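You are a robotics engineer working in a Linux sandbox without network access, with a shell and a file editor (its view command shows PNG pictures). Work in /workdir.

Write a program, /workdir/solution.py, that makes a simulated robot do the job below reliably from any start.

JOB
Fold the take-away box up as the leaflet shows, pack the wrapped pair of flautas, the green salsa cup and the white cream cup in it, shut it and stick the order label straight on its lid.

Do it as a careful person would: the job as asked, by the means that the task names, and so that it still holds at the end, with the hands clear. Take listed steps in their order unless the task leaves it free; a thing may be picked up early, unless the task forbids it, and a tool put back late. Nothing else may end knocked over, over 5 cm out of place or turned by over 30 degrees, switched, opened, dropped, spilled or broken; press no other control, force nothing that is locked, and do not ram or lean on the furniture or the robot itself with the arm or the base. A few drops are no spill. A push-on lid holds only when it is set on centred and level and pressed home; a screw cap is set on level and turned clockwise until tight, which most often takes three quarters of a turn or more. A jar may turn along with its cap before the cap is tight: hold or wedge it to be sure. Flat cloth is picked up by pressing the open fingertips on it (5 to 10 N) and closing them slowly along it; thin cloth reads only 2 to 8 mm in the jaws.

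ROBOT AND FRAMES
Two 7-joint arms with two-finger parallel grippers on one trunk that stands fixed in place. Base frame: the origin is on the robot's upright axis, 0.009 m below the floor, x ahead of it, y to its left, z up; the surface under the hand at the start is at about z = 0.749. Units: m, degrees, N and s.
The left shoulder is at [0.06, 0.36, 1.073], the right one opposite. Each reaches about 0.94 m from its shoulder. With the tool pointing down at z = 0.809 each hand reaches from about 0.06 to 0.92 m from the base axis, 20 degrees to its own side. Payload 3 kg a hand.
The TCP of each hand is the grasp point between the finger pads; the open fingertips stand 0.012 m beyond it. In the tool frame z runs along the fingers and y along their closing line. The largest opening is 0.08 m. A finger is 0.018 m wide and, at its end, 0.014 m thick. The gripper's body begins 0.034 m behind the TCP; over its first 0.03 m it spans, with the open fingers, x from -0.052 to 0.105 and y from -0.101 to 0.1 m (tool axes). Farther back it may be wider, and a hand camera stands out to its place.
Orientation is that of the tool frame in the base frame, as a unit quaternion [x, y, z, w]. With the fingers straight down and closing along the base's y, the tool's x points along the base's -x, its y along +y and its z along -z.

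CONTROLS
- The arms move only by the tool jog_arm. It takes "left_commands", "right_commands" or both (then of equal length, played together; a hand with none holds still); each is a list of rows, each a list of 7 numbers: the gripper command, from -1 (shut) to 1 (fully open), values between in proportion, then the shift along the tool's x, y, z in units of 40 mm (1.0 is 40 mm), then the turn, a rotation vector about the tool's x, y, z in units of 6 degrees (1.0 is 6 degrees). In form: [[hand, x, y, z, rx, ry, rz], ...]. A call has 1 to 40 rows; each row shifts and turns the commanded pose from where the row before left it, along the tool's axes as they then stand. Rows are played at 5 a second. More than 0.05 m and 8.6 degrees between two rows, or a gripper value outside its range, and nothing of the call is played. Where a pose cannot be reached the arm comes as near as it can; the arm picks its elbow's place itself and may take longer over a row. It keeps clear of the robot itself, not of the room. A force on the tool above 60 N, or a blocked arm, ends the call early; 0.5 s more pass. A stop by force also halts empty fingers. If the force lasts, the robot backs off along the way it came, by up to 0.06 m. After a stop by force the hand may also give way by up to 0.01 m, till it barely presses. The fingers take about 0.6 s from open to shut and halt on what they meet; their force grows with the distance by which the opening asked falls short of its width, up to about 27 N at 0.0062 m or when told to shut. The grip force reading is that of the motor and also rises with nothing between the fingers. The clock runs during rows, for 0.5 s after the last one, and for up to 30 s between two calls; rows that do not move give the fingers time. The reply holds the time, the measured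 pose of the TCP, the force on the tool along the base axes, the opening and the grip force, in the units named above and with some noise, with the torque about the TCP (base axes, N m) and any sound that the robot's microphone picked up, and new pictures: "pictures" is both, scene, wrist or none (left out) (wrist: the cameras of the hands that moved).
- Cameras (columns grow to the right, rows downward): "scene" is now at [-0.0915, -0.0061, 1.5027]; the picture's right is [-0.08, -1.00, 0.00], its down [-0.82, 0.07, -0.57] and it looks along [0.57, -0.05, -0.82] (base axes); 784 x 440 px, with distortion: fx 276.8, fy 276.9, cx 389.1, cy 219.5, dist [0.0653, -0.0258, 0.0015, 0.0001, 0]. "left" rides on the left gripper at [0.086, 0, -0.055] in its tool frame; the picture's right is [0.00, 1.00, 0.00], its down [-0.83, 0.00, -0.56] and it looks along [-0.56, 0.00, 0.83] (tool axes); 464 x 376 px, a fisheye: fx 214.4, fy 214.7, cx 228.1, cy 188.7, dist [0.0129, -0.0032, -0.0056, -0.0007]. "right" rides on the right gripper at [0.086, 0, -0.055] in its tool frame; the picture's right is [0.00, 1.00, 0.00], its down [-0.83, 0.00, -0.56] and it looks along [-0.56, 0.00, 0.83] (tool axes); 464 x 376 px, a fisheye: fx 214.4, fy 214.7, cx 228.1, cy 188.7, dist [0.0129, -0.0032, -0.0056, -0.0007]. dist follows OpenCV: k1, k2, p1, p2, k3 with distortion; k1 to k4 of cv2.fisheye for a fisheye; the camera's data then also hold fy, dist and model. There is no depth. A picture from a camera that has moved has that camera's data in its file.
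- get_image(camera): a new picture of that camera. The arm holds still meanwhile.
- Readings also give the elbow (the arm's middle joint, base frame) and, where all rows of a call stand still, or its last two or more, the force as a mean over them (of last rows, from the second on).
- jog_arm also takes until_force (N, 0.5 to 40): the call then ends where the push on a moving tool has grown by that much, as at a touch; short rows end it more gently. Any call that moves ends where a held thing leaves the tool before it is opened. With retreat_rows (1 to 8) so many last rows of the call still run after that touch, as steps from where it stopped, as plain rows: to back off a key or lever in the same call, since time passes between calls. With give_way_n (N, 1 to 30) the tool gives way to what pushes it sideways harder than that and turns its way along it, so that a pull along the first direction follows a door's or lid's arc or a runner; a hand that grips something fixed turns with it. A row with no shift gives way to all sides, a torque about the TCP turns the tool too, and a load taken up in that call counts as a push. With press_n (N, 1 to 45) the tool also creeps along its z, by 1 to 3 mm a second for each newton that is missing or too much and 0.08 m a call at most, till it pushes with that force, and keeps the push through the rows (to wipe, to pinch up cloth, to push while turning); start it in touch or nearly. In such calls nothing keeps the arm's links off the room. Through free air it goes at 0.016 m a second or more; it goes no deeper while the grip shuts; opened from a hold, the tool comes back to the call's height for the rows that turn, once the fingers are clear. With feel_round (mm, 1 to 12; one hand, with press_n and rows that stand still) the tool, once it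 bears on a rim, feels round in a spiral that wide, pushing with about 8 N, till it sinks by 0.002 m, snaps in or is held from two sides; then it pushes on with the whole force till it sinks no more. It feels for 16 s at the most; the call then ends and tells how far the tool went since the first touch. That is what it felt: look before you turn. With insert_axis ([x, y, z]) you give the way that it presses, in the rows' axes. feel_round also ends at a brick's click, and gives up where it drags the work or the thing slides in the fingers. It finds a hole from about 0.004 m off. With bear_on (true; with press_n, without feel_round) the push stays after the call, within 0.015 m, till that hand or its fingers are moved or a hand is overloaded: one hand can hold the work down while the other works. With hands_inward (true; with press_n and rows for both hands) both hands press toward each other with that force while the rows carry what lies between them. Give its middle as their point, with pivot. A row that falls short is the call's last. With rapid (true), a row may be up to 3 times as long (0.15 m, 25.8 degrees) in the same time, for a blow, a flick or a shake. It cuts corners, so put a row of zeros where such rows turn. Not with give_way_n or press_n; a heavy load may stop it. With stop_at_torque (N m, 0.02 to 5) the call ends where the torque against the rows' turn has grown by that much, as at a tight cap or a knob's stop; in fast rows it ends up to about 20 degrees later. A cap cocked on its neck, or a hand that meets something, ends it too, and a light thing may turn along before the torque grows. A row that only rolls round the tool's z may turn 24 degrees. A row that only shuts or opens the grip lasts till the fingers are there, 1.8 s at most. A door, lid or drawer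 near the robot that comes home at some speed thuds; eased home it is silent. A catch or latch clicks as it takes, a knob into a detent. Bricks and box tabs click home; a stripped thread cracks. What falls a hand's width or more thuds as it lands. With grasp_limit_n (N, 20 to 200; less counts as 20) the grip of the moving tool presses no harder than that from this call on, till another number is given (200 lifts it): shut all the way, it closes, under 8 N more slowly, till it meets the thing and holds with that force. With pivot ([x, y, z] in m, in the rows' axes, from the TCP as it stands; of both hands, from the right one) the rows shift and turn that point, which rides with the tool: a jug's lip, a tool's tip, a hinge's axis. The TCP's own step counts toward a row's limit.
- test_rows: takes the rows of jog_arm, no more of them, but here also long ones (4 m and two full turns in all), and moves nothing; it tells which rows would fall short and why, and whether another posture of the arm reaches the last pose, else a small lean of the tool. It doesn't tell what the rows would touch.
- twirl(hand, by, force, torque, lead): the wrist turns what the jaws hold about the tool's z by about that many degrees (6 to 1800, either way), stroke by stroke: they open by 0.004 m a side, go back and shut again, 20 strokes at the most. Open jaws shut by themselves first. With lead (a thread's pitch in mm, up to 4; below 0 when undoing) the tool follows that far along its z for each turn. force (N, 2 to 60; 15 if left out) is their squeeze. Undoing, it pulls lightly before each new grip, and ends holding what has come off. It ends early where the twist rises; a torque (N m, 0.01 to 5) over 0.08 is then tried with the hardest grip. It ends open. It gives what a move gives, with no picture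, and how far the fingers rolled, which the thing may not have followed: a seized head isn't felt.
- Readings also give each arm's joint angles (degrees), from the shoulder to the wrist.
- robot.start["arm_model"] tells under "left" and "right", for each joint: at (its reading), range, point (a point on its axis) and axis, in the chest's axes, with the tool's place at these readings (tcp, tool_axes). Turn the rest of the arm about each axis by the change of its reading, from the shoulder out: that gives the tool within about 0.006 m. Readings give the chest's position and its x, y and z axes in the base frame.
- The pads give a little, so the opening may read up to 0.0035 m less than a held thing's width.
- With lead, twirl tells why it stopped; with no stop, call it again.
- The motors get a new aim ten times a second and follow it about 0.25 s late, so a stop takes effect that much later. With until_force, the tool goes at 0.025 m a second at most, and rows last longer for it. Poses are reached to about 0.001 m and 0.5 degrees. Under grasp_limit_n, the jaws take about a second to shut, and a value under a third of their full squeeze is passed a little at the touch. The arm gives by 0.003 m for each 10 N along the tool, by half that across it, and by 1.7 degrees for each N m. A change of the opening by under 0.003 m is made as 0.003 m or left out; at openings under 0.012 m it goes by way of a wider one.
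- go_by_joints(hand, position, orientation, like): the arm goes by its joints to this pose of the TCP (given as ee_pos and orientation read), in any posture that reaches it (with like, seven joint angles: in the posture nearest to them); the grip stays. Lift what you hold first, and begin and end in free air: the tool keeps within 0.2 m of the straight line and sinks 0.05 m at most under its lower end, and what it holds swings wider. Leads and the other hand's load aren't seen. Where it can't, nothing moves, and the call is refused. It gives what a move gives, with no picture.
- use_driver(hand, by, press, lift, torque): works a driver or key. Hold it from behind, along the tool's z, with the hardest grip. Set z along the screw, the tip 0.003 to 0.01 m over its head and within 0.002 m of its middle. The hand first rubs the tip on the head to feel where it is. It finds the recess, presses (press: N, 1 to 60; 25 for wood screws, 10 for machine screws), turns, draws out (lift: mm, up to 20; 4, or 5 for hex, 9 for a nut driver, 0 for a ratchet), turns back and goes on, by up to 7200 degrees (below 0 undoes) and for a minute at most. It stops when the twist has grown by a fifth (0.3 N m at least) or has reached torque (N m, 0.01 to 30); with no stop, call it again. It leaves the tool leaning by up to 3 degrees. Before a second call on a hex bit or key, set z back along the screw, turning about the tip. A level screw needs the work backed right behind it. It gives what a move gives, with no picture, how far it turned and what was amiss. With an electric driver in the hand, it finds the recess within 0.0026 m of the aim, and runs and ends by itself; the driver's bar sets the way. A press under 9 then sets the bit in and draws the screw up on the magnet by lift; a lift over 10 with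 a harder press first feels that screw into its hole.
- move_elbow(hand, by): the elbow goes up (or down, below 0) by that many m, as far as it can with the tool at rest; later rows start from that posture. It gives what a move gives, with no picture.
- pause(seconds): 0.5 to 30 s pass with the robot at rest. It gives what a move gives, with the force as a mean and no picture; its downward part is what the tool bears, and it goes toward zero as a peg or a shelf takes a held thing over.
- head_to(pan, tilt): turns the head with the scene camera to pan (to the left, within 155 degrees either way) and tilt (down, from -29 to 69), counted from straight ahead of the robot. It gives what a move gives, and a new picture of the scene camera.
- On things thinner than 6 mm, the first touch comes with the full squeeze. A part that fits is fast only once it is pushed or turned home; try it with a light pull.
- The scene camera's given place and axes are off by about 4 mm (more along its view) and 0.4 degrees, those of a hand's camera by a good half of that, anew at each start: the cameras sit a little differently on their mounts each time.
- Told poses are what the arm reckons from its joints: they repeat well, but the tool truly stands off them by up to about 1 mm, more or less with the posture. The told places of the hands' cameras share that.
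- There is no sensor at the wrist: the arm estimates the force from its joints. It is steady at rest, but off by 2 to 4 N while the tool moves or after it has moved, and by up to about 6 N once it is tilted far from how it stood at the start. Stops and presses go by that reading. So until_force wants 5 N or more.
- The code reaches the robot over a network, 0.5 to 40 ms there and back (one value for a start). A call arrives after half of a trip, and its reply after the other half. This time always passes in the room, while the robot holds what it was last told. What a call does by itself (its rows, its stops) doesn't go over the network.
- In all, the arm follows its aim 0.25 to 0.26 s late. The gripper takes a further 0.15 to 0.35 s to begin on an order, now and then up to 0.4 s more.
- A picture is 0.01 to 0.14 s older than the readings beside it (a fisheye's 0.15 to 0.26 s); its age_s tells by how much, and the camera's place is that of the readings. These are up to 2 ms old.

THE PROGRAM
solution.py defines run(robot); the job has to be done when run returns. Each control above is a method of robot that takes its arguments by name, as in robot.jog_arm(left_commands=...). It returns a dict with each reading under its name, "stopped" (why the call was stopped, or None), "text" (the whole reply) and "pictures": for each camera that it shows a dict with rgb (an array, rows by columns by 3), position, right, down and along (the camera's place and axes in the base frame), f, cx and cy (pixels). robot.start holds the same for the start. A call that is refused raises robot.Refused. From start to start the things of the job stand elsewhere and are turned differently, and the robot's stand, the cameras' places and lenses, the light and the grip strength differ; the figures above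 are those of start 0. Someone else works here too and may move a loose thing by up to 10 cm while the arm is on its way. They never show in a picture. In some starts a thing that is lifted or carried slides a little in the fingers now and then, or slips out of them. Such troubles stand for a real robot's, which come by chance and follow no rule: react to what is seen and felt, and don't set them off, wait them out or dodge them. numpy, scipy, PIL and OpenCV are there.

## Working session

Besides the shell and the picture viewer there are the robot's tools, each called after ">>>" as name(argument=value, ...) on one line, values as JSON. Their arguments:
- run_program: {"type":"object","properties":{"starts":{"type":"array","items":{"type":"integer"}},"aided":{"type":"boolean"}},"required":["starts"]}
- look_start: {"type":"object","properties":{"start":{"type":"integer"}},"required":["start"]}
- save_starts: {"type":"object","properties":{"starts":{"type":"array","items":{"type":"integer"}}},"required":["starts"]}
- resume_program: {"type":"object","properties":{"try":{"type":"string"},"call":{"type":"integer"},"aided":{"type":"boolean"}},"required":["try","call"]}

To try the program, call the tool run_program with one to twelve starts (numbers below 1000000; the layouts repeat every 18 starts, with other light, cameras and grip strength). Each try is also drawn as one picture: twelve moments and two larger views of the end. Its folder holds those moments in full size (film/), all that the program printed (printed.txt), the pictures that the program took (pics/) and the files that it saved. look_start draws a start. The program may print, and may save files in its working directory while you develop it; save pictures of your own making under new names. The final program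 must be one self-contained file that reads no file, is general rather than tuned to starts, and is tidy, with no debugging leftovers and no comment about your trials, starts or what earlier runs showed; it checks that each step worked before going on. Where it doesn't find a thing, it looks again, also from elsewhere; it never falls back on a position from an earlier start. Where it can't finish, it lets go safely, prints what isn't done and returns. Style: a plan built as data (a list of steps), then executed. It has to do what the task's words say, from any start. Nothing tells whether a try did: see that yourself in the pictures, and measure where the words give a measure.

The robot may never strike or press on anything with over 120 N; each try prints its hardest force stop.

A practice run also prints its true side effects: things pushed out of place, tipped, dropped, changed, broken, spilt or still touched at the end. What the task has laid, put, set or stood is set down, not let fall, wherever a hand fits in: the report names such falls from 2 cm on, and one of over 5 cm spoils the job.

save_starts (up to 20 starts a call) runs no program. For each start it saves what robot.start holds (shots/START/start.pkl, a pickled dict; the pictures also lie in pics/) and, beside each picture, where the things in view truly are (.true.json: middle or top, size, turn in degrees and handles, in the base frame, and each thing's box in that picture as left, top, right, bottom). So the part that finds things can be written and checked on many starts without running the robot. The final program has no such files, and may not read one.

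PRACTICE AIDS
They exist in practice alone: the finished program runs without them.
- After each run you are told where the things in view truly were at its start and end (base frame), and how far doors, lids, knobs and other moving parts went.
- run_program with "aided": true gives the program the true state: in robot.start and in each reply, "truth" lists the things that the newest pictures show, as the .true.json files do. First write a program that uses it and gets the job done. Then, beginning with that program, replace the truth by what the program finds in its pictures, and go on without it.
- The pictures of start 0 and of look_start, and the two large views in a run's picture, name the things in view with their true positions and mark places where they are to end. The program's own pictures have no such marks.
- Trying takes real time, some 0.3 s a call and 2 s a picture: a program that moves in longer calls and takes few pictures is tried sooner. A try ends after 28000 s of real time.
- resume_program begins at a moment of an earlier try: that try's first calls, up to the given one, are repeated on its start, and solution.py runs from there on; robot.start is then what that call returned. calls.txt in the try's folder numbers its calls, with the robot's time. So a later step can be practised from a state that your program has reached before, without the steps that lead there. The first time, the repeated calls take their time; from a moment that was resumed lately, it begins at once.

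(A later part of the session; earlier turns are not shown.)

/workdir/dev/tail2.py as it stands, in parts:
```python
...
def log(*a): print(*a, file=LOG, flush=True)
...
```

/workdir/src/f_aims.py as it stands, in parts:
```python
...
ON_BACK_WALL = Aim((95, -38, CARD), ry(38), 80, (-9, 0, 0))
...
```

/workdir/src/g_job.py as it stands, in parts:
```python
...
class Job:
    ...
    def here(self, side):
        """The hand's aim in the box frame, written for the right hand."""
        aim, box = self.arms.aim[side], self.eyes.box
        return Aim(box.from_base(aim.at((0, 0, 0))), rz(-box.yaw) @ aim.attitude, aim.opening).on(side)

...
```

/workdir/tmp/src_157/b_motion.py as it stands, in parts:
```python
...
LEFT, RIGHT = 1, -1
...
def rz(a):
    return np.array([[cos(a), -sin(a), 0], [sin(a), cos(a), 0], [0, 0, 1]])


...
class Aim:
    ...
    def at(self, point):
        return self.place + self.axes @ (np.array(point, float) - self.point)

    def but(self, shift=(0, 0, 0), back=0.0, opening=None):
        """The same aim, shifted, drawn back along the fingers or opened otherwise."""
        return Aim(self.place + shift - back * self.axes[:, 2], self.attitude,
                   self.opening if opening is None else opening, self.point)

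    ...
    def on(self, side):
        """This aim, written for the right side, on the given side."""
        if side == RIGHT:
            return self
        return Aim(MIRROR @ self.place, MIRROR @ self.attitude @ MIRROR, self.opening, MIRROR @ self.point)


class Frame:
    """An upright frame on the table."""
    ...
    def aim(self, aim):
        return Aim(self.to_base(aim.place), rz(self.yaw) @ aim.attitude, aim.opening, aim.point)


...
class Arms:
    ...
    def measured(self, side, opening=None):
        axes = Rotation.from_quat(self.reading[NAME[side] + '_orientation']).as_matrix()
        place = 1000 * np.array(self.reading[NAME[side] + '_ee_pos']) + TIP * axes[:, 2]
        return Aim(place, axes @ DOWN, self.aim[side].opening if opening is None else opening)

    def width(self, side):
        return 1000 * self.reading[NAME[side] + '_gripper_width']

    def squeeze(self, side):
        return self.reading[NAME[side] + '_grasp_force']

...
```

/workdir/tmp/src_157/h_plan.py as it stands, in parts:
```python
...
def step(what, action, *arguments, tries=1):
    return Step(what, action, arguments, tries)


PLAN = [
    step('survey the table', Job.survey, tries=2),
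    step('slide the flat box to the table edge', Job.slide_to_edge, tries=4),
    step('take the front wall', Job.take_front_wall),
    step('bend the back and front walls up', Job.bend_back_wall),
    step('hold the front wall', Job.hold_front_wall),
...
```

```bash
cd /workdir && ls runs/160_start89 runs/160_start89/film; cat tmp/exp85.py; cat dev/build.py; cat dev/tail2.py
```

```text
runs/160_start89:
calls.txt
film
film.png
pics
printed.txt
solution.py

runs/160_start89/film:
00_0s.png
01_7s.png
02_19s.png
03_26s.png
04_33s.png
05_39s.png
06_51s.png
07_57s.png
08_62s.png
09_69s.png
10_82s.png
11_83s.png

def frame_from(job, side, aim):
    m = job.arms.measured(side); a = aim.on(side)
    R = m.attitude @ a.attitude.T; yaw = np.degrees(np.arctan2(R[1, 0], R[0, 0]))
    return Frame(*(m.at(a.point) - rz(yaw) @ a.place), yaw)
def setup(job):
    job.eyes.box = frame_from(job, RIGHT, CLEAR_OF_SIDE[RIGHT][-1]); job.holder = LEFT; job.arms.aim[LEFT].opening = 0
    log('frame', job.eyes.box.origin, job.eyes.box.yaw, 'L', job.here(LEFT).place, job.arms.width(LEFT), job.arms.squeeze(LEFT))
    job.eyes.look('left', 'right')
PLAN[6] = step('setup', setup); FIRST = 6
"""usage: build.py [last=N] [from=RUN:STEP] [verbose=a-b,c] [trust=box,food,label]"""
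import sys,glob,base64,pickle
o=dict(a.split('=') for a in sys.argv[1:]); first=0; st=''
if 'from' in o:
    r,first=o['from'].split(':'); first=int(first); d=sorted(glob.glob('/workdir/runs/'+r+'*'))[0]; b=open(d+'/state%02d.pkl'%first,'rb').read(); st=base64.b64encode(b).decode(); print('resume',d.split('/')[-1],'call',pickle.loads(b)[0])
vb=[i for p in o.get('verbose','').split(',') if p for i in range(int(p.split('-')[0]),int(p.split('-')[-1])+1)]
src=''.join(open(f).read() for f in sorted(glob.glob('/workdir/src/*.py')))+open('/workdir/dev/tail2.py').read()
src+='\nFIRST, LAST, VERBOSE, TRUST, STATE = %r\n'%((first,int(o.get('last',99)),vb,o.get('trust','box,food,label').split(','),st),)
open('/workdir/solution.py','w').write(src+(open(o['exp']).read() if 'exp' in o else ''))


# ---- dev only
import pickle, base64, copy, traceback
np.set_printoptions(precision=1, suppress=True, linewidth=200)
LOG = open('log.txt', 'w')
CUR = [0, '']
def log(*a): print(*a, file=LOG, flush=True)
def short(n): return ''.join(w[0] for w in n.split()[2:]).upper()
TRUE_NAME = {FLAUTAS: 'wrapped pair of flautas', SALSA: 'green salsa cup', CREAM: 'white cream cup'}
CREASE = {'front': 'FW', 'back': 'BW', 'lid': 'L', 'tuck': 'TF', **{f'{s} {p}': s[0].upper() + c for s in ('left', 'right') for p, c in
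          (('front ear', 'FE'), ('back ear', 'BE'), ('wing', 'LW'), ('outer', 'OW'), ('top', 'WT'), ('inner', 'IW'))}}
class Spy:
    def __init__(s, r): s.r = r; s.n = 0; s.T = {}; s.all = {t['name']: t for t in r.start.get('truth', [])}; s.start = r.start; s.Refused = r.Refused; s.fake = type(r).__name__ == 'Fake'
    def __getattr__(s, k):
        def f(**kw):
            s.n += 1; o = getattr(s.r, k)(**kw)
            if k == 'go_by_joints': log('   by joints', kw['hand'], fmt(o[kw['hand'] + '_joint angles']), o['stopped'])
            if k == 'get_image': s.T.update({t['name']: t for t in o.get('truth', [])}); s.all.update(s.T)
            return o
        return f
def fmt(a): return '[' + ' '.join('%.0f' % x for x in a) + ']'
def true_box(T, near):
    b = T.get('take-away box'); ang = {short(t['name']): t['now'] for t in T.values() if 'now' in t}
    F = None
    if b and b['tilt'] < 5: F = Frame(*1000 * np.array(b['centre'][:2]), near.origin[2], near.yaw + wrap(b['yaw'] + 90 - near.yaw, 180))
    for n, off in (('front wall', (-61.5, 0)), ('back wall', (61.5, 0)), ('right outer wall', (0, -98.3)), ('left outer wall', (0, 98.3))):
        t = T.get('take-away box ' + n)
        if t and not F and not b:
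            yaw = near.yaw + wrap(np.degrees(np.arctan2(t['axis'][1], t['axis'][0])) - near.yaw, 90)
            F = Frame(*(1000 * np.array(t['pivot'][:2]) - rz(yaw)[:2, :2] @ off), near.origin[2], yaw)
    l = T.get('take-away box lid')
    if F and l and 'BW' not in ang:
        d = F.from_base(1000 * np.array(l['pivot'])); ang['BW'] = np.degrees(np.arctan2(d[2] - 1.3, d[0] - 61.5))
    for n in ('left', 'right'):
        e = T.get('take-away box %s back ear' % n)
        if F and e and 'BW' not in ang:
            d = F.from_base(1000 * np.array(e['centre'])); ang['BW'] = np.degrees(np.arctan2(d[2] - 1.3, d[0] - 61.5) - np.arctan2(27.5 * sin(e['now']), 30.7))
    return F, ang
def state_line(T, F):
    if F is None: return ''
    G, ang = true_box(T, F); b = T.get('take-away box'); o = []
    if b: o.append('box%s y%.0f t%s' % (fmt(F.from_base(1000 * np.array(b['centre']))), wrap(b['yaw'] + 90 - F.yaw, 180), b['tilt']))
    elif G: o.append('box~%s y%.0f' % (fmt(F.from_base(G.origin)[:2]), G.yaw - F.yaw))
    o += sorted('%s=%.0f' % kv for kv in ang.items() if abs(kv[1]) > 1.5 and (abs(kv[1] - 90) > 1.5 or kv[0] in ('BW', 'L')))
    if 'shut' in CUR[1]: o.append('ROW=%.1f' % ang.get('ROW', 0))
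    for h in 'LR':
        if h + 'WT' in ang and h + 'IW' in ang and 'lock' in CUR[1] and (h == 'L') == ('left' in CUR[1]):
            a = np.cumsum([ang.get(h + 'OW', 90), ang[h + 'WT'], ang[h + 'IW']]); o.append('tab[%.1f %.1f]' % (98.3 + cos(a) @ (63, 6.7, 62.5), 1.3 + sin(a) @ (63, 6.7, 62.5)))
    for k, n in (*TRUE_NAME.items(), ('label', 'order label')):
        t = T.get(n)
        if t and (np.abs(F.from_base(1000 * np.array(t['centre']))[1]) < 120 or t['tilt'] > 3): o.append('%s%s y%.0f t%s' % (k[:5], fmt(F.from_base(1000 * np.array(t['centre']))), wrap(t['yaw'] + 90 - F.yaw, 180), t['tilt']))
    return ' '.join(o)
def run(robot):
    spy = Spy(robot); job = Job(spy); A, E = job.arms, job.eyes; cur = CUR; looks = []
    if spy.fake: A.squeeze = lambda s: 2; globals()["need"] = lambda *a: None; E.find_held_flautas = lambda *a: 0; E.find_lid = lambda *a: 0
    move0, look0, box0, food0, label0, fitl0, gauge0 = A.move, E.look, E.find_box, E.find_food, E.find_label, E.fit_label, E.gauge
    def move(paths, frame=BASE, **kw):
        try: return move0(paths, frame, **kw)
        finally:
            known = ('stops so far', 't:', 'left_', 'right_', 'chest', 'head', 'left joints', 'right joints')
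            ex = ' | '.join(l[:200] for l in A.reading['text'].split('\n') if l and not l.startswith(known))
            ex = re.sub(r'the force on the tool changed by as much.*', 'TOUCH', ex); o = []
            for h, p in paths.items():
                a = frame.aim(p[-1]); m = A.measured(h); d = frame.from_base(m.at(a.point)) - p[-1].place; f = A.force(h) @ rz(frame.yaw)
                o.append('%s%s%s w%.1f%s%s' % (NAME[h][0].upper(), fmt(p[-1].place), ' d' + fmt(d) if np.abs(d).max() > 1.6 else '', A.width(h), ' g%.0f' % A.reading[NAME[h] + '_grasp_force'] if A.reading[NAME[h] + '_grasp_force'] > 2 and A.width(h) > 4 else '', ' F' + fmt(f) if np.abs(f).max() > 5 else ''))
                print(h, list(m.place), Rotation.from_matrix(m.axes).as_quat().tolist(), list(A.reading[NAME[h] + '_joint angles']), file=open('joints.txt', 'a'))
            st = ''
            if cur[0] in VERBOSE and not spy.fake:
                spy.T = {}; spy.get_image(camera=NAME[h]); 'shut' in CUR[1] and spy.get_image(camera='right'); st = ':: ' + ('FR' + fmt(A.force(RIGHT)) + ' ') * ('shut' in CUR[1]) + state_line(spy.T, E.box)
            log(' t%.0f' % A.reading['t'], ' '.join(o), ex, st)
    def look(*c):
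        spy.T = {}
        if spy.fake: return []
        V = look0(*c); log('   look', len(looks), *c, state_line(spy.T, E.box))
        looks.append(1); hands = {n: vars(A.measured(h, A.width(h))) for h, n in NAME.items()}
        pickle.dump(dict(step=cur[:], pics={v.camera: v.lens for v in V}, hands=hands, T=spy.T, mounts=E.mounts, box=E.box and vars(E.box), creases=E.creases), open('look%03d.pkl' % (len(looks) - 1), 'wb'))
        return V
    def find_box(V, *loose, **kw):
        if spy.fake: E.creases.update({n: E.creases.get(n, 0) for n in loose}); return 0
        old = E.box; oldc = dict(E.creases); G, ang = true_box(spy.T, old)
        try: r = box0(V, *loose, **kw)
        except Trouble as e:
            log('   SIGHT FAILED', e); r = 0
            if 'box' not in TRUST: raise
        log('   box', fmt([*E.box.origin[:2], E.box.yaw]), 'moved %.0f' % r, 'err %s' % np.r_[G.from_base(E.box.origin)[:2], E.box.yaw - G.yaw] if G else '', ' '.join('%s %.0f/%.0f' % (CREASE[n], E.creases.get(n, 0), ang.get(CREASE[n], np.nan)) for n in loose))
        if 'box' in TRUST:
            E.creases.update({n: ang.get(CREASE[n], oldc.get(n, 0)) for n in loose})
            if not G: E.box = old; r = 0
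            elif G.gap(E.box) > 2: E.box = G; r = G.gap(old)
        return r
    def thing(n, z, dy=0):
        t = spy.all.get(n); return t and Frame(*1000 * np.array(t['centre'][:2]), z, t['yaw'] + dy)
    def find_food(V, name, middle, reach, *p):
        G = thing(TRUE_NAME[name], middle[2])
        if G and name != FLAUTAS: G.yaw = 0
        if spy.fake and reach == 15: return None
        if spy.fake: return G if np.linalg.norm(G.origin - middle) < 200 else Frame(*middle, 90)
        F = food0(V, name, middle, reach, *p)
        log('   ' + name, F and fmt([*F.origin[:2], F.yaw]), 'err %s' % np.r_[(F.origin - G.origin)[:2], wrap(F.yaw - G.yaw, 180)] if F and G else '')
        return G if 'food' in TRUST and G and reach != 15 else F
    def label_by(f, z):
        def g(V, *a):
            G = thing('order label', z(*a), 90)
            if spy.fake: return G if cur[1][:3] not in ('pre', 'lay') else a[0]
            F = f(V, *a); log('   label', F and fmt([*F.origin[:2], F.yaw]), 'err %s' % np.r_[(F.origin - G.origin)[:2], wrap(F.yaw - G.yaw, 180)] if F and G else '')
            return G if 'label' in TRUST and G else F
        return g
    def gauge(V, k):
        if not V: return
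        gauge0(V, k); b = spy.all.get('take-away box')
        log('   gauge', np.r_[E.box.origin, E.box.yaw], 'err %s' % np.r_[E.box.origin - 1000 * np.array([*b['centre'][:2], b['foot_top_z'][0]]), wrap(E.box.yaw - b['yaw'] - 90, 180)] if b else '', E.mounts['left'], E.mounts['right'])
    board0 = E.find_board
    def find_board(V, middle, reach=160):
        t = spy.all.get('pink prep board'); G = t and thing('pink prep board', middle[2]).to_base(rectangle(*np.outer(t['size'][:2], (-500, 500)).ravel()))
        if spy.fake: return G
        F = board0(V, middle, reach); log('   board', F is not None and fmt(F.mean(0)), 'err %s' % np.linalg.norm(F[:, None] - G, axis=2).min(1) if t and F is not None else '')
        return G if t and 'food' in TRUST else F
    E.find_board = find_board
    held0 = E.find_held_label
    def find_held_label(V, g):
        if spy.fake: return g
        F = held0(V, g); log('   held', F and np.r_[g.from_base(F.origin)[:2], F.yaw - g.yaw]); return F
    E.find_held_label = find_held_label
    cup0 = E.measure_cup
    def measure_cup(V, F):
        if spy.fake: return 55
        D = cup0(V, F); t = spy.all.get('green salsa cup'); log('   cup D %.1f' % D, t and 1000 * t['size'][0], len(V)); return D
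    E.measure_cup = measure_cup
    A.move, E.look, E.find_box, E.find_food, E.gauge = move, look, find_box, find_food, gauge
    E.find_label, E.fit_label = label_by(label0, lambda m, *r: m[2]), label_by(fitl0, lambda f, *a: f.origin[2])
    enc = lambda o: ('F', vars(o)) if isinstance(o, Frame) else ('A', vars(o)) if isinstance(o, Aim) else {k: enc(v) for k, v in o.items()} if isinstance(o, dict) else [enc(v) for v in o] if isinstance(o, tuple) else o
    def dec(o):
        if isinstance(o, tuple) and isinstance(o[0], str): x = object.__new__({'F': Frame, 'A': Aim}[o[0]]); vars(x).update(o[1]); return x
        return {k: dec(v) for k, v in o.items()} if isinstance(o, dict) else tuple(map(dec, o)) if isinstance(o, list) else o
    parts = lambda: [{k: enc(v) for k, v in vars(o).items() if not callable(v) and k not in ('robot', 'arms', 'eyes', 'reading', 'gauge_views')} for o in (job, A, E)]
    if STATE:
        spy.n, S = pickle.loads(base64.b64decode(STATE))
        for o, s in zip((job, A, E), S): vars(o).update(dec(s))
    for i, P in list(enumerate(PLAN))[FIRST:LAST + 1]:
        cur[:] = i, P.what; log('== %d %s @%d' % (i, P.what, spy.n)); pickle.dump((spy.n, parts()), open('state%02d.pkl' % i, 'wb'))
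        def action(*a):
            try: P.action(*a)
            except Exception as e:
                log('TROUBLE', e if isinstance(e, Trouble) else traceback.format_exc()); look('left', 'right'); raise
        try: ok = perform(job, P._replace(action=action))
        except Exception: ok = False
        if not ok: log('GAVE UP'); perform(job, step('let go', Job.give_up, tries=2)); return
        if i == 0: log('   edge', job.edge.origin, job.edge.yaw)
    log('END', state_line(spy.all, E.box))
```

```bash
cd /workdir && sed -n 215,275p src/g_job.py; grep -n "def under_front_edge" -A42 src/f_aims.py; cat dev/jl.py; ls dev
```

```text
        left(*[under_front_edge(*pose) for pose in ((2, 16), (5, 25), (10, 35), (20, 38, 4), (30, 38, 7.5), (42, 36, 10))],
             speed=100)
        left(round_front_wall(54, 54, 80), speed=80)
        self.pinch(LEFT, round_front_wall(54, 54), 'the front wall')
        self.holder = LEFT
        right(ON_BACK_WALL.but((0, 0, 10)), ON_BACK_WALL.but((60, -200, 160)))

    def bend_back_wall(self):
        """Tips the floor over the back crease, while the right hand keeps the blank's far end from sliding away."""
        def held(tilt, slope, up=0, share=1.0):
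            return round_front_wall(tilt, slope).but((-share * nearer, 0, up))

        def pin(z, v=-62):
            return Aim((275 - nearer, v, z), rx(35) @ rz(-90), 0, (-9, 0, 0))

        left, right = self.hand(LEFT), self.hand(RIGHT)
        ahead, across = self.eyes.box.to_base((275, 37, 0))[:2] - SHOULDER[LEFT]
        nearer = np.clip(ahead - np.sqrt(max(730 ** 2 - across ** 2, 0)), 0, 125)  # keeps the wrist within reach
        self.stand_by(RIGHT, pin(130, -260))
        left(held(58, 68, 18, 0), held(67, 84, 18), held(72, 98, 5), speed=130)
        right(pin(70), pin(12), speed=180)
        right(pin(-1), speed=25)
        left(held(85, 100, 3), held(100, 108, 3), held(114, 116, 2), speed=80)
        right(pin(60), pin(130, -260), speed=180)
        left(held(124, 118, 1), held(136, 120), speed=80, wait=10)
        self.arms.move({RIGHT: [looking_at(RIGHT, self.eyes.box.to_base((60, -360, 0)), self.eyes.box.origin[2] + 200)]})
        left(held(115, 100, 2), held(95, 81, 3), held(75, 62, 2), held(60, 54, 1), speed=130)
        left(*[held(*pose) for pose in ((48, 54, 1), (46, 54, 6, 0), (40, 58, 0, 0), (30, 65, 1, 0),
                                        (20, 72, 2, 0), (10, 80, 3, 0), (0, 90, 4, 0))], speed=100)
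        self.eyes.box = self.roomy_place(self.work_x, FLAT_FLAP, WALL_WORK)
        self.move({LEFT: [held(0, 90, 4, 0)], RIGHT: [ASIDE]}, speed=120)
        self.holds(LEFT, 1.5, 5, 'the front wall')
        self.eyes.creases.update(front=90, back=60)
        self.see_box([RIGHT], 'back')
        need(self.eyes.creases['back'] > 45, 'the back wall does not stay up')

    def hold_front_wall(self):
        """The right hand keeps the wall up while the left one grips anew, leaning out of the way."""
        left, right, grip = self.hand(LEFT), self.hand(RIGHT), HOLDS[RIGHT][0]
        helping = round_front_wall(0, 90, 30, v=-80, out=30)
        right(helping.but(back=70))
        right(helping, speed=80)
        self.pinch(RIGHT, helping, 'the front wall')
        left(self.here(LEFT).but(opening=14), wait=2)
        left(grip.but(opening=14))
        self.pinch(LEFT, grip.but((0, 0, 1)), 'the front wall')
        right(helping, wait=3)
        self.move({RIGHT: [helping.but(back=70), ASIDE], LEFT: [grip.but((0, 0, -1))]})
        self.arms.untwist(RIGHT)
        self.see_box([RIGHT], 'back')

    # ---- the sides

    def fold_ears(self, side):
        hand = self.hand(side)
        hand(at_ear(-88, -145, 140, 35), at_ear(-88, -135, 90, 35))
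        hand(at_ear(-88, -135, 38, 35), speed=80)
        hand(at_ear(-55, -127, 38, 40), at_ear(-32, -106, 38, 40), at_ear(-28, -80, 38, 45, 0, -10), speed=100)
        hand(at_ear(-28, -135, 38, 45), at_ear(-10, -170, 45, 30, 80), at_ear(108, -165, 45, 35, 80, 0, 40), speed=150)
        hand(at_ear(108, -136, 36, 35, 80, 0, 40), speed=100)
        hand(at_ear(55, -128, 38, 40, 80, 5, 40), at_ear(36, -108, 38, 48, 80, 10, 40), speed=100)
33:def under_front_edge(rise, lean, inward=0, radius=184.5):
34-    """The near finger at the edge of the flat front wall, as it rises about the back crease."""
35-    return Aim((HALF_DEPTH - radius * cos(rise), -75, 1.3 + radius * sin(rise)),
36-               ry(-lean) @ rx(-inward) @ rz(90), 80, (0, 40, -10))
37-
38-
39-def round_front_wall(tilt, slope, opening=0, v=-75, out=-10):
40-    """The jaws round the front wall, with the floor tilted about the back crease and the wall at that slope."""
41-    return Aim((HALF_DEPTH - 123 * cos(tilt) - 40 * cos(slope), v, 1.3 + 123 * sin(tilt) + 40 * sin(slope)),
42-               ry(slope - 90) @ rx(out) @ rz(90), opening, (0, 0, -6))
43-
44-
45-def round_side_wall(opening, u=-40, z=32, pitch=-6):
46-    return Aim((u, -95, z), ry(pitch), opening)
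47-
48-
49-def at_ear(u, v, z, lean, opening=0, turn=0, across=0):
50-    """The inner edge of the fingertips, reaching in from the side."""
51-    return Aim((u, v, z), rz(turn) @ rx(lean) @ rz(-90), opening, (9, across, 0))
52-
53-
54-def at_side_wall(u, v, z, lean, opening=46, turn=0, roll=0):
55-    """The near finger's tip on the outside of the side wall."""
56-    return Aim((u, v, z), rz(turn) @ ry(-roll) @ rx(lean) @ rz(-90), opening, (9, -opening / 2, 0))
57-
58-
59-def on_side_wall(z):
60-    """The open fingers, lying across the top of the side wall."""
61-    return Aim((-2, -97, z), rx(62) @ rz(-90), 70, (-9, 0, -10))
62-
63-
64-def on_wall_top(z, out=0):
65-    """The lower edge of the nearly level fingertips, which leave the inside of the side wall free."""
66-    return Aim((-46, -94.5 - out, z), rx(82) @ rz(-90), 0, (-9, 0, 0))
67-
68-
69-def astride_side(v, z, lean, opening=46, u=-9):
70-    """The outer finger's pad, with the jaws across the side wall."""
71-    return Aim((u, v, z), rx(lean), opening, (0, -opening / 2, 0))
72-
73-
74-def round_side_flap(rise, bend, opening=8, depth=35):
75-    """The jaws loosely round the inner wall, with the outer wall risen and the flap bent by these angles."""
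"""usage: jl.py RUN A [B] : joint angles and modelled arm clearance at the end of each move"""
import sys,glob,re,numpy as np
sys.path.insert(0,'/workdir/dev')
from fake import *
def moves(run):
    d=sorted(glob.glob('/workdir/runs/'+run+'*'))[0]; J=iter(open(d+'/joints.txt')); s=0; f=Fake(int(re.search(r'start(\d+)',d).group(1))); rd={h:f.start[h+'_joint angles'] for h in f.q}
    for l in open(d+'/log.txt'):
        if l.startswith('=='): s=int(l.split()[1])
        if re.match(r' t\d',l):
            hs=re.findall(r' ([LR])\[[^]]*\](?: d\[[^]]*\])? w([\d.]+)',l)
            for c,w in hs:
                j=next(J); h='left' if j[0]=='1' else 'right'; rd[h]=eval(j[j.rindex('['):]); f.q[h]=to_q(h,rd[h]); f.w[h]=float(w)
            yield s,l,f,rd,['left' if c=='L' else 'right' for c,_ in hs]
if __name__=='__main__':
    a=int(sys.argv[2]); b=int(sys.argv[3]) if len(sys.argv)>3 else a
    for s,l,f,rd,hs in moves(sys.argv[1]):
        if a<=s<=b:
            m={}; f.clear(m)
            print(s,l.split()[0],' '.join(re.findall(r'[LR]\[[^]]*\]',l)),*[h[0]+str(np.round(rd[h]).astype(int).tolist()).replace(',','') for h in hs],' '.join('%s:%.0f(%s)'%(k,*v) for k,v in m.items() if k=='arms' and v[0]<50 or k=='joint' and v[0]<12), 'SHORT' if 'out of reach' in l else '')
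att.py
build.py
cam.py
clr.py
cols.py
devtail.py
dry.sh
dry2.sh
dryall.sh
ed.py
fake.py
fitnull.py
gik.py
jl.py
kin.py
last.sh
late.sh
lib0.py
lib1.py
lib2.py
lid.sh
mk.sh
mont.py
over.py
r1.py
r2.py
r3.py
r4.py
st.sh
sum.sh
tail2.py
vt.py
```

View /workdir/runs/160_start89/film/10_82s.png

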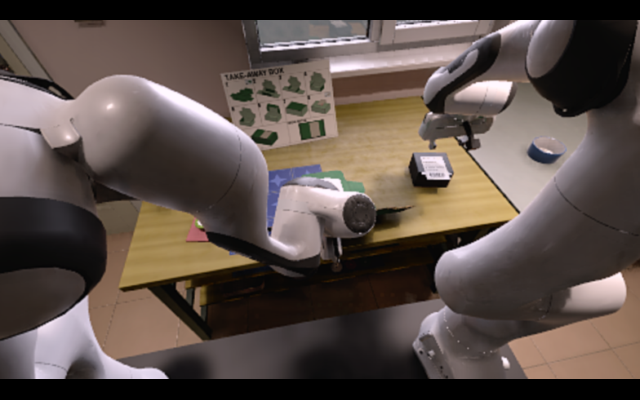

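```bash
cd /workdir && cat > tmp/exp89.py <<'EOF'

def frame_from(job, side, aim):
    m = job.arms.measured(side); a = aim.on(side)
    R = m.attitude @ a.attitude.T; yaw = np.degrees(np.arctan2(R[1, 0], R[0, 0]))
    return Frame(*(m.at(a.point) - rz(yaw) @ a.place), yaw)
def setup(job):
    job.eyes.box = frame_from(job, RIGHT, ON_BACK_WALL.but((60, -200, 160))); job.holder = LEFT; job.arms.aim[LEFT].opening = 0
    job.arms.aim[RIGHT].opening = ON_BACK_WALL.opening
    log('frame', job.eyes.box.origin, job.eyes.box.yaw, 'L', job.here(LEFT).place, job.arms.width(LEFT), job.arms.squeeze(LEFT), job.arms.reading['left_joint angles'], job.arms.reading['left_elbow'])
PLAN[2] = step('setup', setup); FIRST = 2
EOF
python dev/build.py last=3 trust= exp=tmp/exp89.py; cat dev/fake.py
```

```text
"""Offline dry run: kinematics, clearances and a sketch. usage: fake.py START [program]"""
import sys, pickle, json, glob, os, numpy as np, cv2
sys.path.insert(0,'/workdir/dev')
from kin import frames,to_q,to_read
from scipy.spatial import cKDTree, ConvexHull
from scipy.spatial.transform import Rotation as Rot
def hull_pts(v,d=7):
    v=np.array(v,float); H=ConvexHull(v); out=[]
    for s in H.simplices:
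        a,b,c=v[s]; n=int(max(np.linalg.norm(b-a),np.linalg.norm(c-a),np.linalg.norm(c-b))/d)+1
        i,j=np.meshgrid(np.arange(n+1),np.arange(n+1)); m=i+j<=n
        out.append(a+np.outer(i[m]/n,b-a)+np.outer(j[m]/n,c-a))
    p=np.vstack([v]+out); _,k=np.unique(np.round(p/(d*.7)),axis=0,return_index=True); return np.vstack([v,p[k]])
def slab(*lv): return [(x,y,-up) for up,x0,x1,y0,y1 in lv for x in (x0,x1) for y in (y0,y1)]
def cyl(r,u0,u1): return [(r*np.cos(a),r*np.sin(a),-u) for a in np.arange(16)*np.pi/8 for u in (u0,u1)]
BLOCK_Y=float(os.environ.get('BY',35))
PARTS={'body':hull_pts(slab((46,-15,15,-98,98),(62,-21,21,-102,102),(100,-28,28,-98,98),(112,-28,28,-85,85))),
 'block':hull_pts(slab((50,-52,-28,-BLOCK_Y,BLOCK_Y),(95,-52,-28,-BLOCK_Y,BLOCK_Y))),
 'cam':hull_pts(slab((57,80,100,-15,15),(75,70,110,-15,15),(95,80,100,-15,15))),
 'stalk':hull_pts(slab((76,70,80,-10,10),(90,70,80,-10,10),(98,25,30,-10,10),(112,25,30,-10,10))),
 'wrist':hull_pts(cyl(44,112,200),10)}
FINGER=hull_pts(slab((0,-9,9,0,13.5),(37,-10,10,0,25),(50,-10,10,0,25)),3)
def hand_parts(w):
    return dict(PARTS,fA=FINGER+[0,w/2,0],fB=FINGER*[1,-1,1]-[0,w/2,0])
def capsules(h,T):
    P=lambda k,*p:T[k][:3,:3]@np.array(p,float)+1000*T[k][:3,3]
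    pr=(0,-60,-120) if h=='right' else (60,0,-120)
    return {'up':(P(3,0,0,-316),P(3,0,0,-70),62),'elb':(P(4,0,0,-60),P(4,0,0,60),60),'fore':(P(5,0,0,-340),P(5,0,0,-210),58),
      'fore2':(P(5,0,60,-200),P(5,0,90,-30),36),'w5':(P(5,0,0,0),P(5,0,82,0),48),'w7':(P(7,0,0,-42),P(7,0,0,60),46),'knob':(P(8,0,0,-120),P(8,*pr),28)}
def cap_pts(c):
    return {k:(a+np.linspace(0,1,12)[:,None]*(b-a),r) for k,(a,b,r) in c.items()}
class Fake:
    fake=True
    class Refused(Exception): pass
    def __init__(s,n,prog=None):
        s.start=pickle.load(open(f'/workdir/shots/{n%18}/start.pkl','rb')); s.prog=prog
        s.q={h:to_q(h,s.start[h+'_joint angles']) for h in ('left','right')}; s.home={h:s.q[h].copy() for h in s.q}
        s.lim={h:np.sort(np.stack([to_q(h,np.array(s.start['arm_model'][h]['range'])[:,k]) for k in (0,1)]),0) for h in s.q}
        s.cmd={h:(np.array(s.start[h+'_ee_pos']),Rot.from_quat(s.start[h+'_orientation']).as_matrix()) for h in s.q}
        s.w={h:80. for h in s.q}; s.t=0; s.box=None; s.ang={}; s.snaps=[]; s.n=0; s.quiet=False; s.worst={}
        th={}
        for f in sum([glob.glob(f'/workdir/shots/{n%18+k}/pics/*.true.json') for k in (36,18,0)],[]):
            for t in json.load(open(f))['things']: th[t['name']]=t
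        s.th=th; s.start['truth']=list(th.values()); s.z=1000*th['take-away box']['foot_top_z'][0]
        def blk(c,yaw,size,z0,z1):
            v=np.array([(a*size[0]/2,b*size[1]/2,z) for a in (-1,1) for b in (-1,1) for z in (z0,z1)])
            return hull_pts(v)@Rot.from_euler('z',yaw,degrees=True).as_matrix().T+[c[0],c[1],s.z]
        l=th['order label']; a=np.radians(l['yaw']+90)
        s.obs={'feeder':blk(1000*np.array(l['centre'][:2])+28*np.array([np.cos(a),np.sin(a)]),l['yaw'],(120,120),0,75)}
        s.obs['food']=np.vstack([blk(1000*np.array(th[k]['centre']),th[k]['yaw'],1000*np.array(th[k]['size']),8,34) for k in ('wrapped pair of flautas','green salsa cup','white cream cup')])
        s.tree={k:cKDTree(v) for k,v in s.obs.items()}
    def ik(s,h,p,R):
        q=s.q[h].copy(); lo,hi=s.lim[h]+np.radians([[1],[-1]]); hi[3]=-np.radians(32)
        for it in range(40):
            T=frames(h,q); e=np.r_[p-T[8][:3,3],.3*Rot.from_matrix(R@T[8][:3,:3].T).as_rotvec()]
            if it>1 and np.linalg.norm(e)<2e-5: break
            J=np.array([np.r_[np.cross(T[i][:3,2],T[8][:3,3]-T[i][:3,3]),.3*T[i][:3,2]] for i in range(1,8)]).T
            W=np.diag(np.clip(np.minimum(q-lo,hi-q)/.12,.02,1))
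            Ji=W@J.T@np.linalg.inv(J@W@J.T+1e-5*np.eye(6))
            dq=Ji@e; dq*=min(1,.15/(np.abs(dq).max()+1e-9))
            q=np.clip(q+dq*(.4 if it<3 else 1)+(np.eye(7)-Ji@J)@(s.home[h]-q)*(.003 if it==0 else 0),lo,hi)
        s.q[h]=q; return np.linalg.norm(e)*1000
    def geo(s,h):
        T=frames(h,s.q[h]); R=T[8][:3,:3]; p=1000*T[8][:3,3]+12*R[:,2]
        g={k:(v@R.T+p,0) for k,v in hand_parts(s.w[h]).items()}; g.update(cap_pts(capsules(h,T))); return g
    def clear(s,m):
        G={h:s.geo(h) for h in s.q}
        def upd(k,d,what):
            if k not in m or d<m[k][0]: m[k]=(d,what)
        Rt={k:(cKDTree(p),r,p.mean(0),np.linalg.norm(p-p.mean(0),axis=1).max()) for k,(p,r) in G['right'].items()}
        for k,(p,r) in G['left'].items():
            c=p.mean(0); rad=np.linalg.norm(p-c,axis=1).max()
            for k2,(t,r2,c2,rad2) in Rt.items():
                if np.linalg.norm(c-c2)-rad-rad2-r-r2<60: upd('arms',t.query(p,distance_upper_bound=200)[0].min()-r-r2,k+'/'+k2)
        for h in G:
            for k,(p,r) in G[h].items():
                if k[0]!='f' or k[1]=='o': upd('table',p[:,2].min()-r-s.z,h[0]+k)
                upd('platform',np.hypot(np.maximum(p[:,0]-167,0),np.maximum(p[:,2]-740,0)).min()-r,h[0]+k)
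                if p[:,2].min()-r-s.z<110:
                    for o,t in s.tree.items(): upd(o,t.query(p,distance_upper_bound=100)[0].min()-r,h[0]+k)
            d=np.degrees(np.minimum(s.q[h]-s.lim[h][0],s.lim[h][1]-s.q[h])); upd('joint',d.min(),h[0]+str(d.argmin()+1))
    def jog_arm(s,left_commands=None,right_commands=None,**kw):
        C={h:c for h,c in (('left',left_commands),('right',right_commands)) if c}; m={}; s.n+=1; err=0
        for i in range(len(list(C.values())[0])):
            for h,c in C.items():
                r=np.array(c[i]); p,R=s.cmd[h]; assert np.linalg.norm(r[1:4])<=1.25 and abs(r[0])<=1
                s.cmd[h]=(p+R@r[1:4]*.04,R@Rot.from_rotvec(np.radians(6*r[4:])).as_matrix()); s.w[h]=40*(r[0]+1)
                err=max(err,s.ik(h,*s.cmd[h]))
            s.t+=.2; s.clear(m)
        s.t+=.5; lim=dict(arms=13,table=-7,feeder=12,food=8,joint=4,platform=10)
        bad={k:v for k,v in m.items() if v[0]<lim[k]}
        if err>1: bad['IK']=(-err,'')
        for k,v in bad.items():
            if k not in s.worst or v[0]<s.worst[k][0]: s.worst[k]=(round(v[0]),v[1],s.n)
        return s.reply(' '.join('%s:%.0f(%s)'%(k,*v) for k,v in bad.items())+(''.join(' '+str(to_read(h,s.q[h]).round().astype(int).tolist()) for h in C) if os.environ.get('J') else ''))
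    def reply(s,text=''):
        r={'t':s.t,'stopped':None,'text':text,'pictures':{}}
        for h in s.q:
            r.update({h+'_ee_pos':s.cmd[h][0],h+'_orientation':Rot.from_matrix(s.cmd[h][1]).as_quat(),h+'_force':[0,0,0],h+'_grasp_force':0,h+'_gripper_width':s.w[h]/1000,h+'_joint angles':to_read(h,s.q[h]).round()})
        return r
    def go_by_joints(s,hand,position,orientation,like):
        s.q[hand]=to_q(hand,like); s.cmd[hand]=(np.array(position),Rot.from_quat(orientation).as_matrix()); e=s.ik(hand,*s.cmd[hand]); s.t+=3; return s.reply('IK %.0f'%e)
    def get_image(s,camera): return s.reply()
    def pause(s,seconds): s.t+=seconds; return s.reply()
    def state(s,F,ang):
        s.ang.update(ang); out={k:F.to_base(v) for k,v in zip(s.prog['PANELS'],s.prog['folded'](s.ang))}; G={h:s.geo(h) for h in s.q}; o=[]
        for k,v in out.items():
            n=np.cross(v[1]-v[0],v[-1]-v[0]); n/=np.linalg.norm(n); t=cKDTree(hull_pts(np.vstack([v+n*1.3,v-n*1.3]),4))
            for h in G:
                for p,(pts,r) in G[h].items():
                    d=t.query(pts,distance_upper_bound=100)[0].min()-r
                    if d<(3 if p in('fA','fB') else 9): o.append('%s%s-%s:%.0f'%(h[0],p,k,d))
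        s.prog['log']('   #%d near'%len(s.snaps),', '.join(o)); s.snaps.append((F,out,G))
    def draw(s,idx,path='/workdir/tmp/m.png'):
        rows=[]
        for i in idx:
            F,out,G=s.snaps[i]; row=[]
            for ax,ay,oy in (((0,-1,0),(0,0,-1),400),((1,0,0),(0,0,-1),400),((0,-1,0),(-1,0,0),280)):
                sc=.7; im=np.full((int(440*sc),int(640*sc),3),255,np.uint8)
                pr=lambda P:((F.from_base(P)@np.array([ax,ay]).T+[320,oy])*sc).round().astype(np.int32)
                def poly(P,col,r=0,a=.25):
                    q=pr(P)
                    if r: q=np.vstack([q+(sc*r*np.array([np.cos(t),np.sin(t)])).astype(np.int32) for t in np.arange(16)*np.pi/8])
                    q=cv2.convexHull(q); l=im.copy(); cv2.fillPoly(l,[q],col); cv2.addWeighted(l,a,im,1-a,0,im); cv2.polylines(im,[q],True,col,1,cv2.LINE_AA)
                for v in s.obs.values(): poly(v,(90,90,90))
                for h,col in (('left',(200,60,0)),('right',(0,0,220))):
                    for p,r in G[h].values(): poly(p,col,r,.1 if r else .2)
                for v in out.values(): poly(v,(0,140,0),0,.15)
                if ay[2]: cv2.line(im,(0,int(oy*sc)),(999,int(oy*sc)),(0,0,0))
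                cv2.putText(im,str(i),(3,15),0,.5,(0,0,0)); im[:,-1]=0; row.append(im)
            rows.append(np.hstack(row))
        cv2.imwrite(path,np.vstack(rows))
if __name__=='__main__':
    os.chdir(os.environ.get('WD','/workdir/tmp')); prog={}; exec(open('/workdir/solution.py').read(),prog)
    f=Fake(int(sys.argv[1]),prog)
    for d in os.environ.get('Q','').split():
        for l in open(glob.glob('/workdir/runs/%s*/joints.txt'%d)[0]):
            h='left' if l[0]=='1' else 'right'; f.q[h]=to_q(h,eval(l[l.rindex('['):])); T=frames(h,f.q[h])[8]; f.cmd[h]=(T[:3,3],T[:3,:3])
        f.start.update(f.reply())
    prog['run'](f)
    import re
    print(re.sub(r' d\[[^]]*\] e\S+| F\[[^]]*\]','',open('log.txt').read()))
    if len(sys.argv)>2: f.draw([int(a) for a in sys.argv[2:]])
```

>>> resume_program(try="160_start89", call=39, aided=true)

```text
start 89: the program ran to its end; ended at 74 s after 9 calls; force stops 0; side effects: order box front is still touched; picture: runs/161_start89/film.png
truly, at the start (base frame, m): take-away box middle [0.583, -0.175, 0.742], turned -84.0 degrees; wrapped pair of flautas middle [0.595, 0.194, 0.762], turned -101.0 degrees; take-away box inside top [0.587, -0.175, 0.744], turned -84.0 degrees; green salsa cup middle [0.513, 0.254, 0.762], turned -101.0 degrees; white cream cup middle [0.497, 0.169, 0.762], turned -101.0 degrees; order label middle [0.576, -0.539, 0.816], turned -102.0 degrees; take-away box right outer wall middle [0.598, -0.304, 0.742], turned to 0.0 degrees (shut 90.0, open 0.0); take-away box right wall top middle [0.602, -0.339, 0.742], turned to 0.0 degrees (shut 90.0, open 0.0); take-away box right front ear middle [0.506, -0.307, 0.742], turned to -0.0 degrees (shut 90.0, open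 0.0); take-away box right inner wall middle [0.606, -0.373, 0.742], turned to 0.0 degrees (shut 90.0, open 0.0); take-away box right back ear middle [0.688, -0.286, 0.742], turned to 0.0 degrees (shut 90.0, open 0.0); pink prep board middle [0.543, 0.204, 0.745], turned -101.0 degrees; take-away box front wall middle [0.491, -0.185, 0.742], turned to 0.0 degrees (shut 90.0, open 0.0); take-away box left inner wall middle [0.561, 0.023, 0.742], turned to 0.0 degrees (shut 90.0, open 0.0); take-away box back wall middle [0.676, -0.164, 0.742], turned to -0.0 degrees (shut 90.0, open 0.0); label feeder middle [0.602, -0.544, 0.778], turned -102.0 degrees
truly, at the end (base frame, m): take-away box middle [0.711, -0.257, 0.815], turned -154.0 degrees; take-away box inside top [0.712, -0.26, 0.812], turned -154.0 degrees; order label middle [0.576, -0.539, 0.816], turned -102.0 degrees; take-away box left front ear middle [0.796, -0.166, 0.903], turned to 0.1 degrees (shut 90.0, open 0.0); take-away box front wall middle [0.686, -0.219, 0.896], turned to -11.0 degrees (shut 90.0, open 0.0); take-away box left outer wall middle [0.819, -0.19, 0.817], turned to -27.1 degrees (shut 90.0, open 0.0); take-away box lid middle [0.78, -0.389, 0.752], turned to 2.5 degrees (shut 90.0, open 0.0); take-away box left wall top middle [0.841, -0.163, 0.813], turned to -0.0 degrees (shut 90.0, open 0.0); take-away box right lid wing middle [0.681, -0.439, 0.745], turned to 1.5 degrees (shut 90.0, open 0.0); take-away box back wall middle [0.74, -0.308, 0.757], turned to 59.4 degrees (shut 90.0, open 0.0); take-away box left inner wall middle [0.862, -0.137, 0.808], turned to 0.0 degrees (shut 90.0, open 0.0); take-away box tuck flap middle [0.819, -0.468, 0.748], turned to 0.7 degrees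 (shut 90.0, open 0.0); take-away box right back ear middle [0.629, -0.36, 0.75], turned to 0.9 degrees (shut 90.0, open 0.0); take-away box right outer wall middle [0.594, -0.314, 0.807], turned to 0.1 degrees (shut 90.0, open 0.0); take-away box left back ear middle [0.849, -0.253, 0.766], turned to 1.2 degrees (shut 90.0, open 0.0); take-away box left lid wing middle [0.879, -0.342, 0.759], turned to 1.3 degrees (shut 90.0, open 0.0)
truly, parts that move: take-away box right outer wall turns from 90 (shut) to 0 (open) degrees: 0 at the start, 0 to 2.1 on the way, 0.1 at the end; take-away box right wall top turns from 90 (shut) to 0 (open) degrees: 0 at the start, -0.1 to 0 on the way, -0.1 at the end; take-away box right front ear turns from 90 (shut) to 0 (open) degrees: -0 at the start, -18.8 to -0 on the way, -18.8 at the end; take-away box right inner wall turns from 90 (shut) to 0 (open) degrees: 0 at the start, 0 to 0 on the way, -0 at the end; take-away box right back ear turns from 90 (shut) to 0 (open) degrees: 0 at the start, 0 to 0.9 on the way, 0.9 at the end; take-away box front wall turns from 90 (shut) to 0 (open) degrees: 0 at the start, -29.5 to 6.3 on the way, -11 at the end; take-away box left inner wall turns from 90 (shut) to 0 (open) degrees: 0 at the start, 0 to 0.2 on the way, 0 at the end; take-away box back wall turns from 90 (shut) to 0 (open) degrees: -0 at the start, -0 to 85.7 on the way, 59.4 at the end
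Trying to bend the back and front walls up: stopped in row 7 (right hand): the arm was blocked; the commanded pose is now the measured one
```

```bash
cd /workdir && cat runs/161_start89/log.txt | cut -c1-260; grep -n "ON_BACK_WALL =" src/*.py; cat runs/160_start89/calls.txt | sed -n 28,52p | tr '\n' ';'
```

```text
== 2 setup @0
frame [ 854.5 -259.8  708.7] -89.42993734463298 L [-180.6  419.6  161.4] 2.9 29.4 [85.4, 23.5, -29.8, 125.2, -47.8, 34.1, 12.9] [0.1161, 0.172, 1.3342]
== 3 bend the back and front walls up @0
 t62 R[150 -260 130] w0.0  
   by joints right [-21 23 14 147 -1 -24 -189] None
 t66 L[-96 75 163] d[32 -181 31] w3.2 F[8 -19 36] left hand out of reach, approached as far as the arm can: row 14 (row 14: the arm is stretched; short by 0.014 m and 2.0 degrees) 
 t68 R[150 -62 12] d[-0 -32 66] w0.0 the right forearm leant on something, up to 22 N | stopped in row 7 (right hand): the arm was blocked; the commanded pose is now the measured one 
TROUBLE stopped in row 7 (right hand): the arm was blocked; the commanded pose is now the measured one
   look 0 left right box[-14 -152 97] y31 t88 BW=86 FW=-21 L=2 LOW=-53
GAVE UP
 t72 L[758 -192 899] w22.9 R[769 -410 791] w20.0  
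 t74 R[741 -411 859] w20.0  
src/f_aims.py:7:ON_BACK_WALL = Aim((95, -38, CARD), ry(38), 80, (-9, 0, 0))
28 33.9 s get_image;29 33.9 s get_image;30 37.8 s jog_arm;31 39.1 s jog_arm;32 40.6 s jog_arm;33 43.4 s jog_arm;34 44.1 s jog_arm;35 46.5 s jog_arm;36 47.4 s jog_arm;37 48.6 s jog_arm;38 50.6 s jog_arm;39 53.5 s jog_arm;40 54.8 s go_by_joints;41 57.1 s jog_arm;42 59.2 s jog_arm;43 60.4 s jog_arm;44 62.5 s jog_arm;45 65.4 s jog_arm;46 68.7 s jog_arm;47 72.5 s jog_arm;48 75.3 s jog_arm;49 77.1 s jog_arm;50 79.9 s jog_arm;51 81.8 s jog_arm;52 83.3 s jog_arm;
```

>>> resume_program(try="160_start89", call=38, aided=true)

```text
start 89: the program ran to its end; ended at 82 s after 17 calls; force stops 1, the hardest at 71 N; side effects: none; picture: runs/162_start89/film.png
truly, at the start (base frame, m): take-away box middle [0.583, -0.175, 0.742], turned -84.0 degrees; wrapped pair of flautas middle [0.595, 0.194, 0.762], turned -101.0 degrees; take-away box inside top [0.587, -0.175, 0.744], turned -84.0 degrees; green salsa cup middle [0.513, 0.254, 0.762], turned -101.0 degrees; white cream cup middle [0.497, 0.169, 0.762], turned -101.0 degrees; order label middle [0.576, -0.539, 0.816], turned -102.0 degrees; take-away box right outer wall middle [0.598, -0.304, 0.742], turned to 0.0 degrees (shut 90.0, open 0.0); take-away box right wall top middle [0.602, -0.339, 0.742], turned to 0.0 degrees (shut 90.0, open 0.0); take-away box right front ear middle [0.506, -0.307, 0.742], turned to -0.0 degrees (shut 90.0, open 0.0); take-away box right inner wall middle [0.606, -0.373, 0.742], turned to 0.0 degrees (shut 90.0, open 0.0); take-away box right back ear middle [0.688, -0.286, 0.742], turned to 0.0 degrees (shut 90.0, open 0.0); pink prep board middle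 [0.543, 0.204, 0.745], turned -101.0 degrees; take-away box front wall middle [0.491, -0.185, 0.742], turned to 0.0 degrees (shut 90.0, open 0.0); take-away box left inner wall middle [0.561, 0.023, 0.742], turned to 0.0 degrees (shut 90.0, open 0.0); take-away box back wall middle [0.676, -0.164, 0.742], turned to -0.0 degrees (shut 90.0, open 0.0); label feeder middle [0.602, -0.544, 0.778], turned -102.0 degrees
truly, at the end (base frame, m): take-away box middle [0.406, -0.158, 0.796], turned -89.0 degrees; wrapped pair of flautas middle [0.595, 0.194, 0.762], turned -101.0 degrees; take-away box inside top [0.41, -0.158, 0.793], turned -89.0 degrees; green salsa cup middle [0.513, 0.254, 0.762], turned -101.0 degrees; white cream cup middle [0.497, 0.169, 0.762], turned -101.0 degrees; order label middle [0.576, -0.539, 0.816], turned -102.0 degrees; take-away box left front ear middle [0.358, -0.036, 0.874], turned to 0.1 degrees (shut 90.0, open 0.0); take-away box front wall middle [0.359, -0.159, 0.875], turned to -2.1 degrees (shut 90.0, open 0.0); take-away box left outer wall middle [0.405, -0.028, 0.796], turned to 0.2 degrees (shut 90.0, open 0.0); label feeder middle [0.602, -0.544, 0.778], turned -102.0 degrees; take-away box left wall top middle [0.405, 0.007, 0.796], turned to 0.0 degrees (shut 90.0, open 0.0); take-away box left inner wall middle [0.405, 0.041, 0.796], turned to 0.0 degrees (shut 90.0, open 0.0); take-away box left back ear middle [0.467, -0.035, 0.742], turned to -0.0 degrees (shut 90.0, open 0.0); take-away box back wall middle [0.469, -0.158, 0.742], turned to 59.4 degrees (shut 90.0, open 0.0); take-away box right outer wall middle [0.408, -0.288, 0.796], turned to 0.3 degrees (shut 90.0, open 0.0); take-away box right inner wall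 middle [0.409, -0.357, 0.796], turned to -0.0 degrees (shut 90.0, open 0.0)
truly, parts that move: take-away box right outer wall turns from 90 (shut) to 0 (open) degrees: 0 at the start, 0 to 1.7 on the way, 0.3 at the end; take-away box right wall top turns from 90 (shut) to 0 (open) degrees: 0 at the start, -0.1 to 0 on the way, -0.1 at the end; take-away box right front ear turns from 90 (shut) to 0 (open) degrees: -0 at the start, -0 to -0 on the way, 0 at the end; take-away box right inner wall turns from 90 (shut) to 0 (open) degrees: 0 at the start, 0 to 0 on the way, -0 at the end; take-away box right back ear turns from 90 (shut) to 0 (open) degrees: 0 at the start, 0 to 0.1 on the way, 0.1 at the end; take-away box front wall turns from 90 (shut) to 0 (open) degrees: 0 at the start, -10.3 to 31.3 on the way, -2.1 at the end; take-away box left inner wall turns from 90 (shut) to 0 (open) degrees: 0 at the start, 0 to 0 on the way, 0 at the end; take-away box back wall turns from 90 (shut) to 0 (open) degrees: -0 at the start, -0 to 129.4 on the way, 59.4 at the end
Trying to bend the back and front walls up: stopped in row 8 (left hand): the force on the tool changed by as much as was asked; the commanded pose now lies on the row's line, as far along as the tool got
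```

```bash
cd /workdir && cat runs/162_start89/log.txt | cut -c1-330; python dev/jl.py 162_start89 3
```

```text
== 2 setup @0
frame [ 464.  -158.   741.3] 0.541462374695991 L [-30.2 -75.  128.7] 2.9 29.4 [85.4, 23.5, -29.8, 125.2, -47.8, 34.2, 12.9] [0.1161, 0.172, 1.3342]
== 3 bend the back and front walls up @0
 t54 R[150 -260 130] w0.0  
   by joints right [-8 23 -7 117 43 59 46] None
 t57 L[-96 75 163] w2.9  
 t59 R[150 -62 12] w0.0  
 t60 R[150 -62 -1] d[-1 0 3] w0.0 F[-6 -0 15]  
 t62 L[4 75 152] d[1 -1 4] w2.9 F[-0 -0 7]  
 t64 R[150 -260 130] w0.0  
 t68 L[45 75 121] d[6 -2 10] w2.9 F[8 -2 15]  
 t71 R[537 -517 941] w80.0  
 t74 L[-149 75 141] w2.9  
 t77 L[-62 75 45] d[-51 -2 99] w2.9 stopped in row 8 (left hand): TOUCH 
TROUBLE stopped in row 8 (left hand): the force on the tool changed by as much as was asked; the commanded pose now lies on the row's line, as far along as the tool got
   look 0 left right box[-57 -0 59] y0 t59 BW=60 FW=-5
GAVE UP
 t80 L[354 -85 881] w22.9 R[538 -517 941] w80.0  
 t82 L[325 -93 920] w22.9  
3 t54 R[150 -260 130] r[8 25 -25 116 50 63 42]  
3 t57 L[-96 75 163] l[67 18 -13 119 5 56 -39]  
3 t59 R[150 -62 12] r[3 36 6 118 59 38 46]  
3 t60 R[150 -62 -1] r[3 38 6 117 60 37 44]  
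3 t62 L[4 75 152] l[52 37 -10 88 16 82 -56] arms:47(w7/fore2) 
3 t64 R[150 -260 130] r[-9 23 -6 117 43 59 46]  
3 t68 L[45 75 121] l[48 48 -11 74 18 89 -59]  
3 t71 R[537 -517 941] r[-10 2 -9 135 0 43 -19]  
3 t74 L[-149 75 141] l[96 15 -28 134 -49 41 23]  
3 t77 L[-62 75 45] l[92 16 -28 132 -50 40 21]  
3 t80 L[354 -85 881] R[538 -517 941] l[92 16 -28 132 -50 40 21] r[-10 2 -9 135 0 43 -19]  
3 t82 L[325 -93 920] l[94 10 -26 132 -48 47 19]  
```

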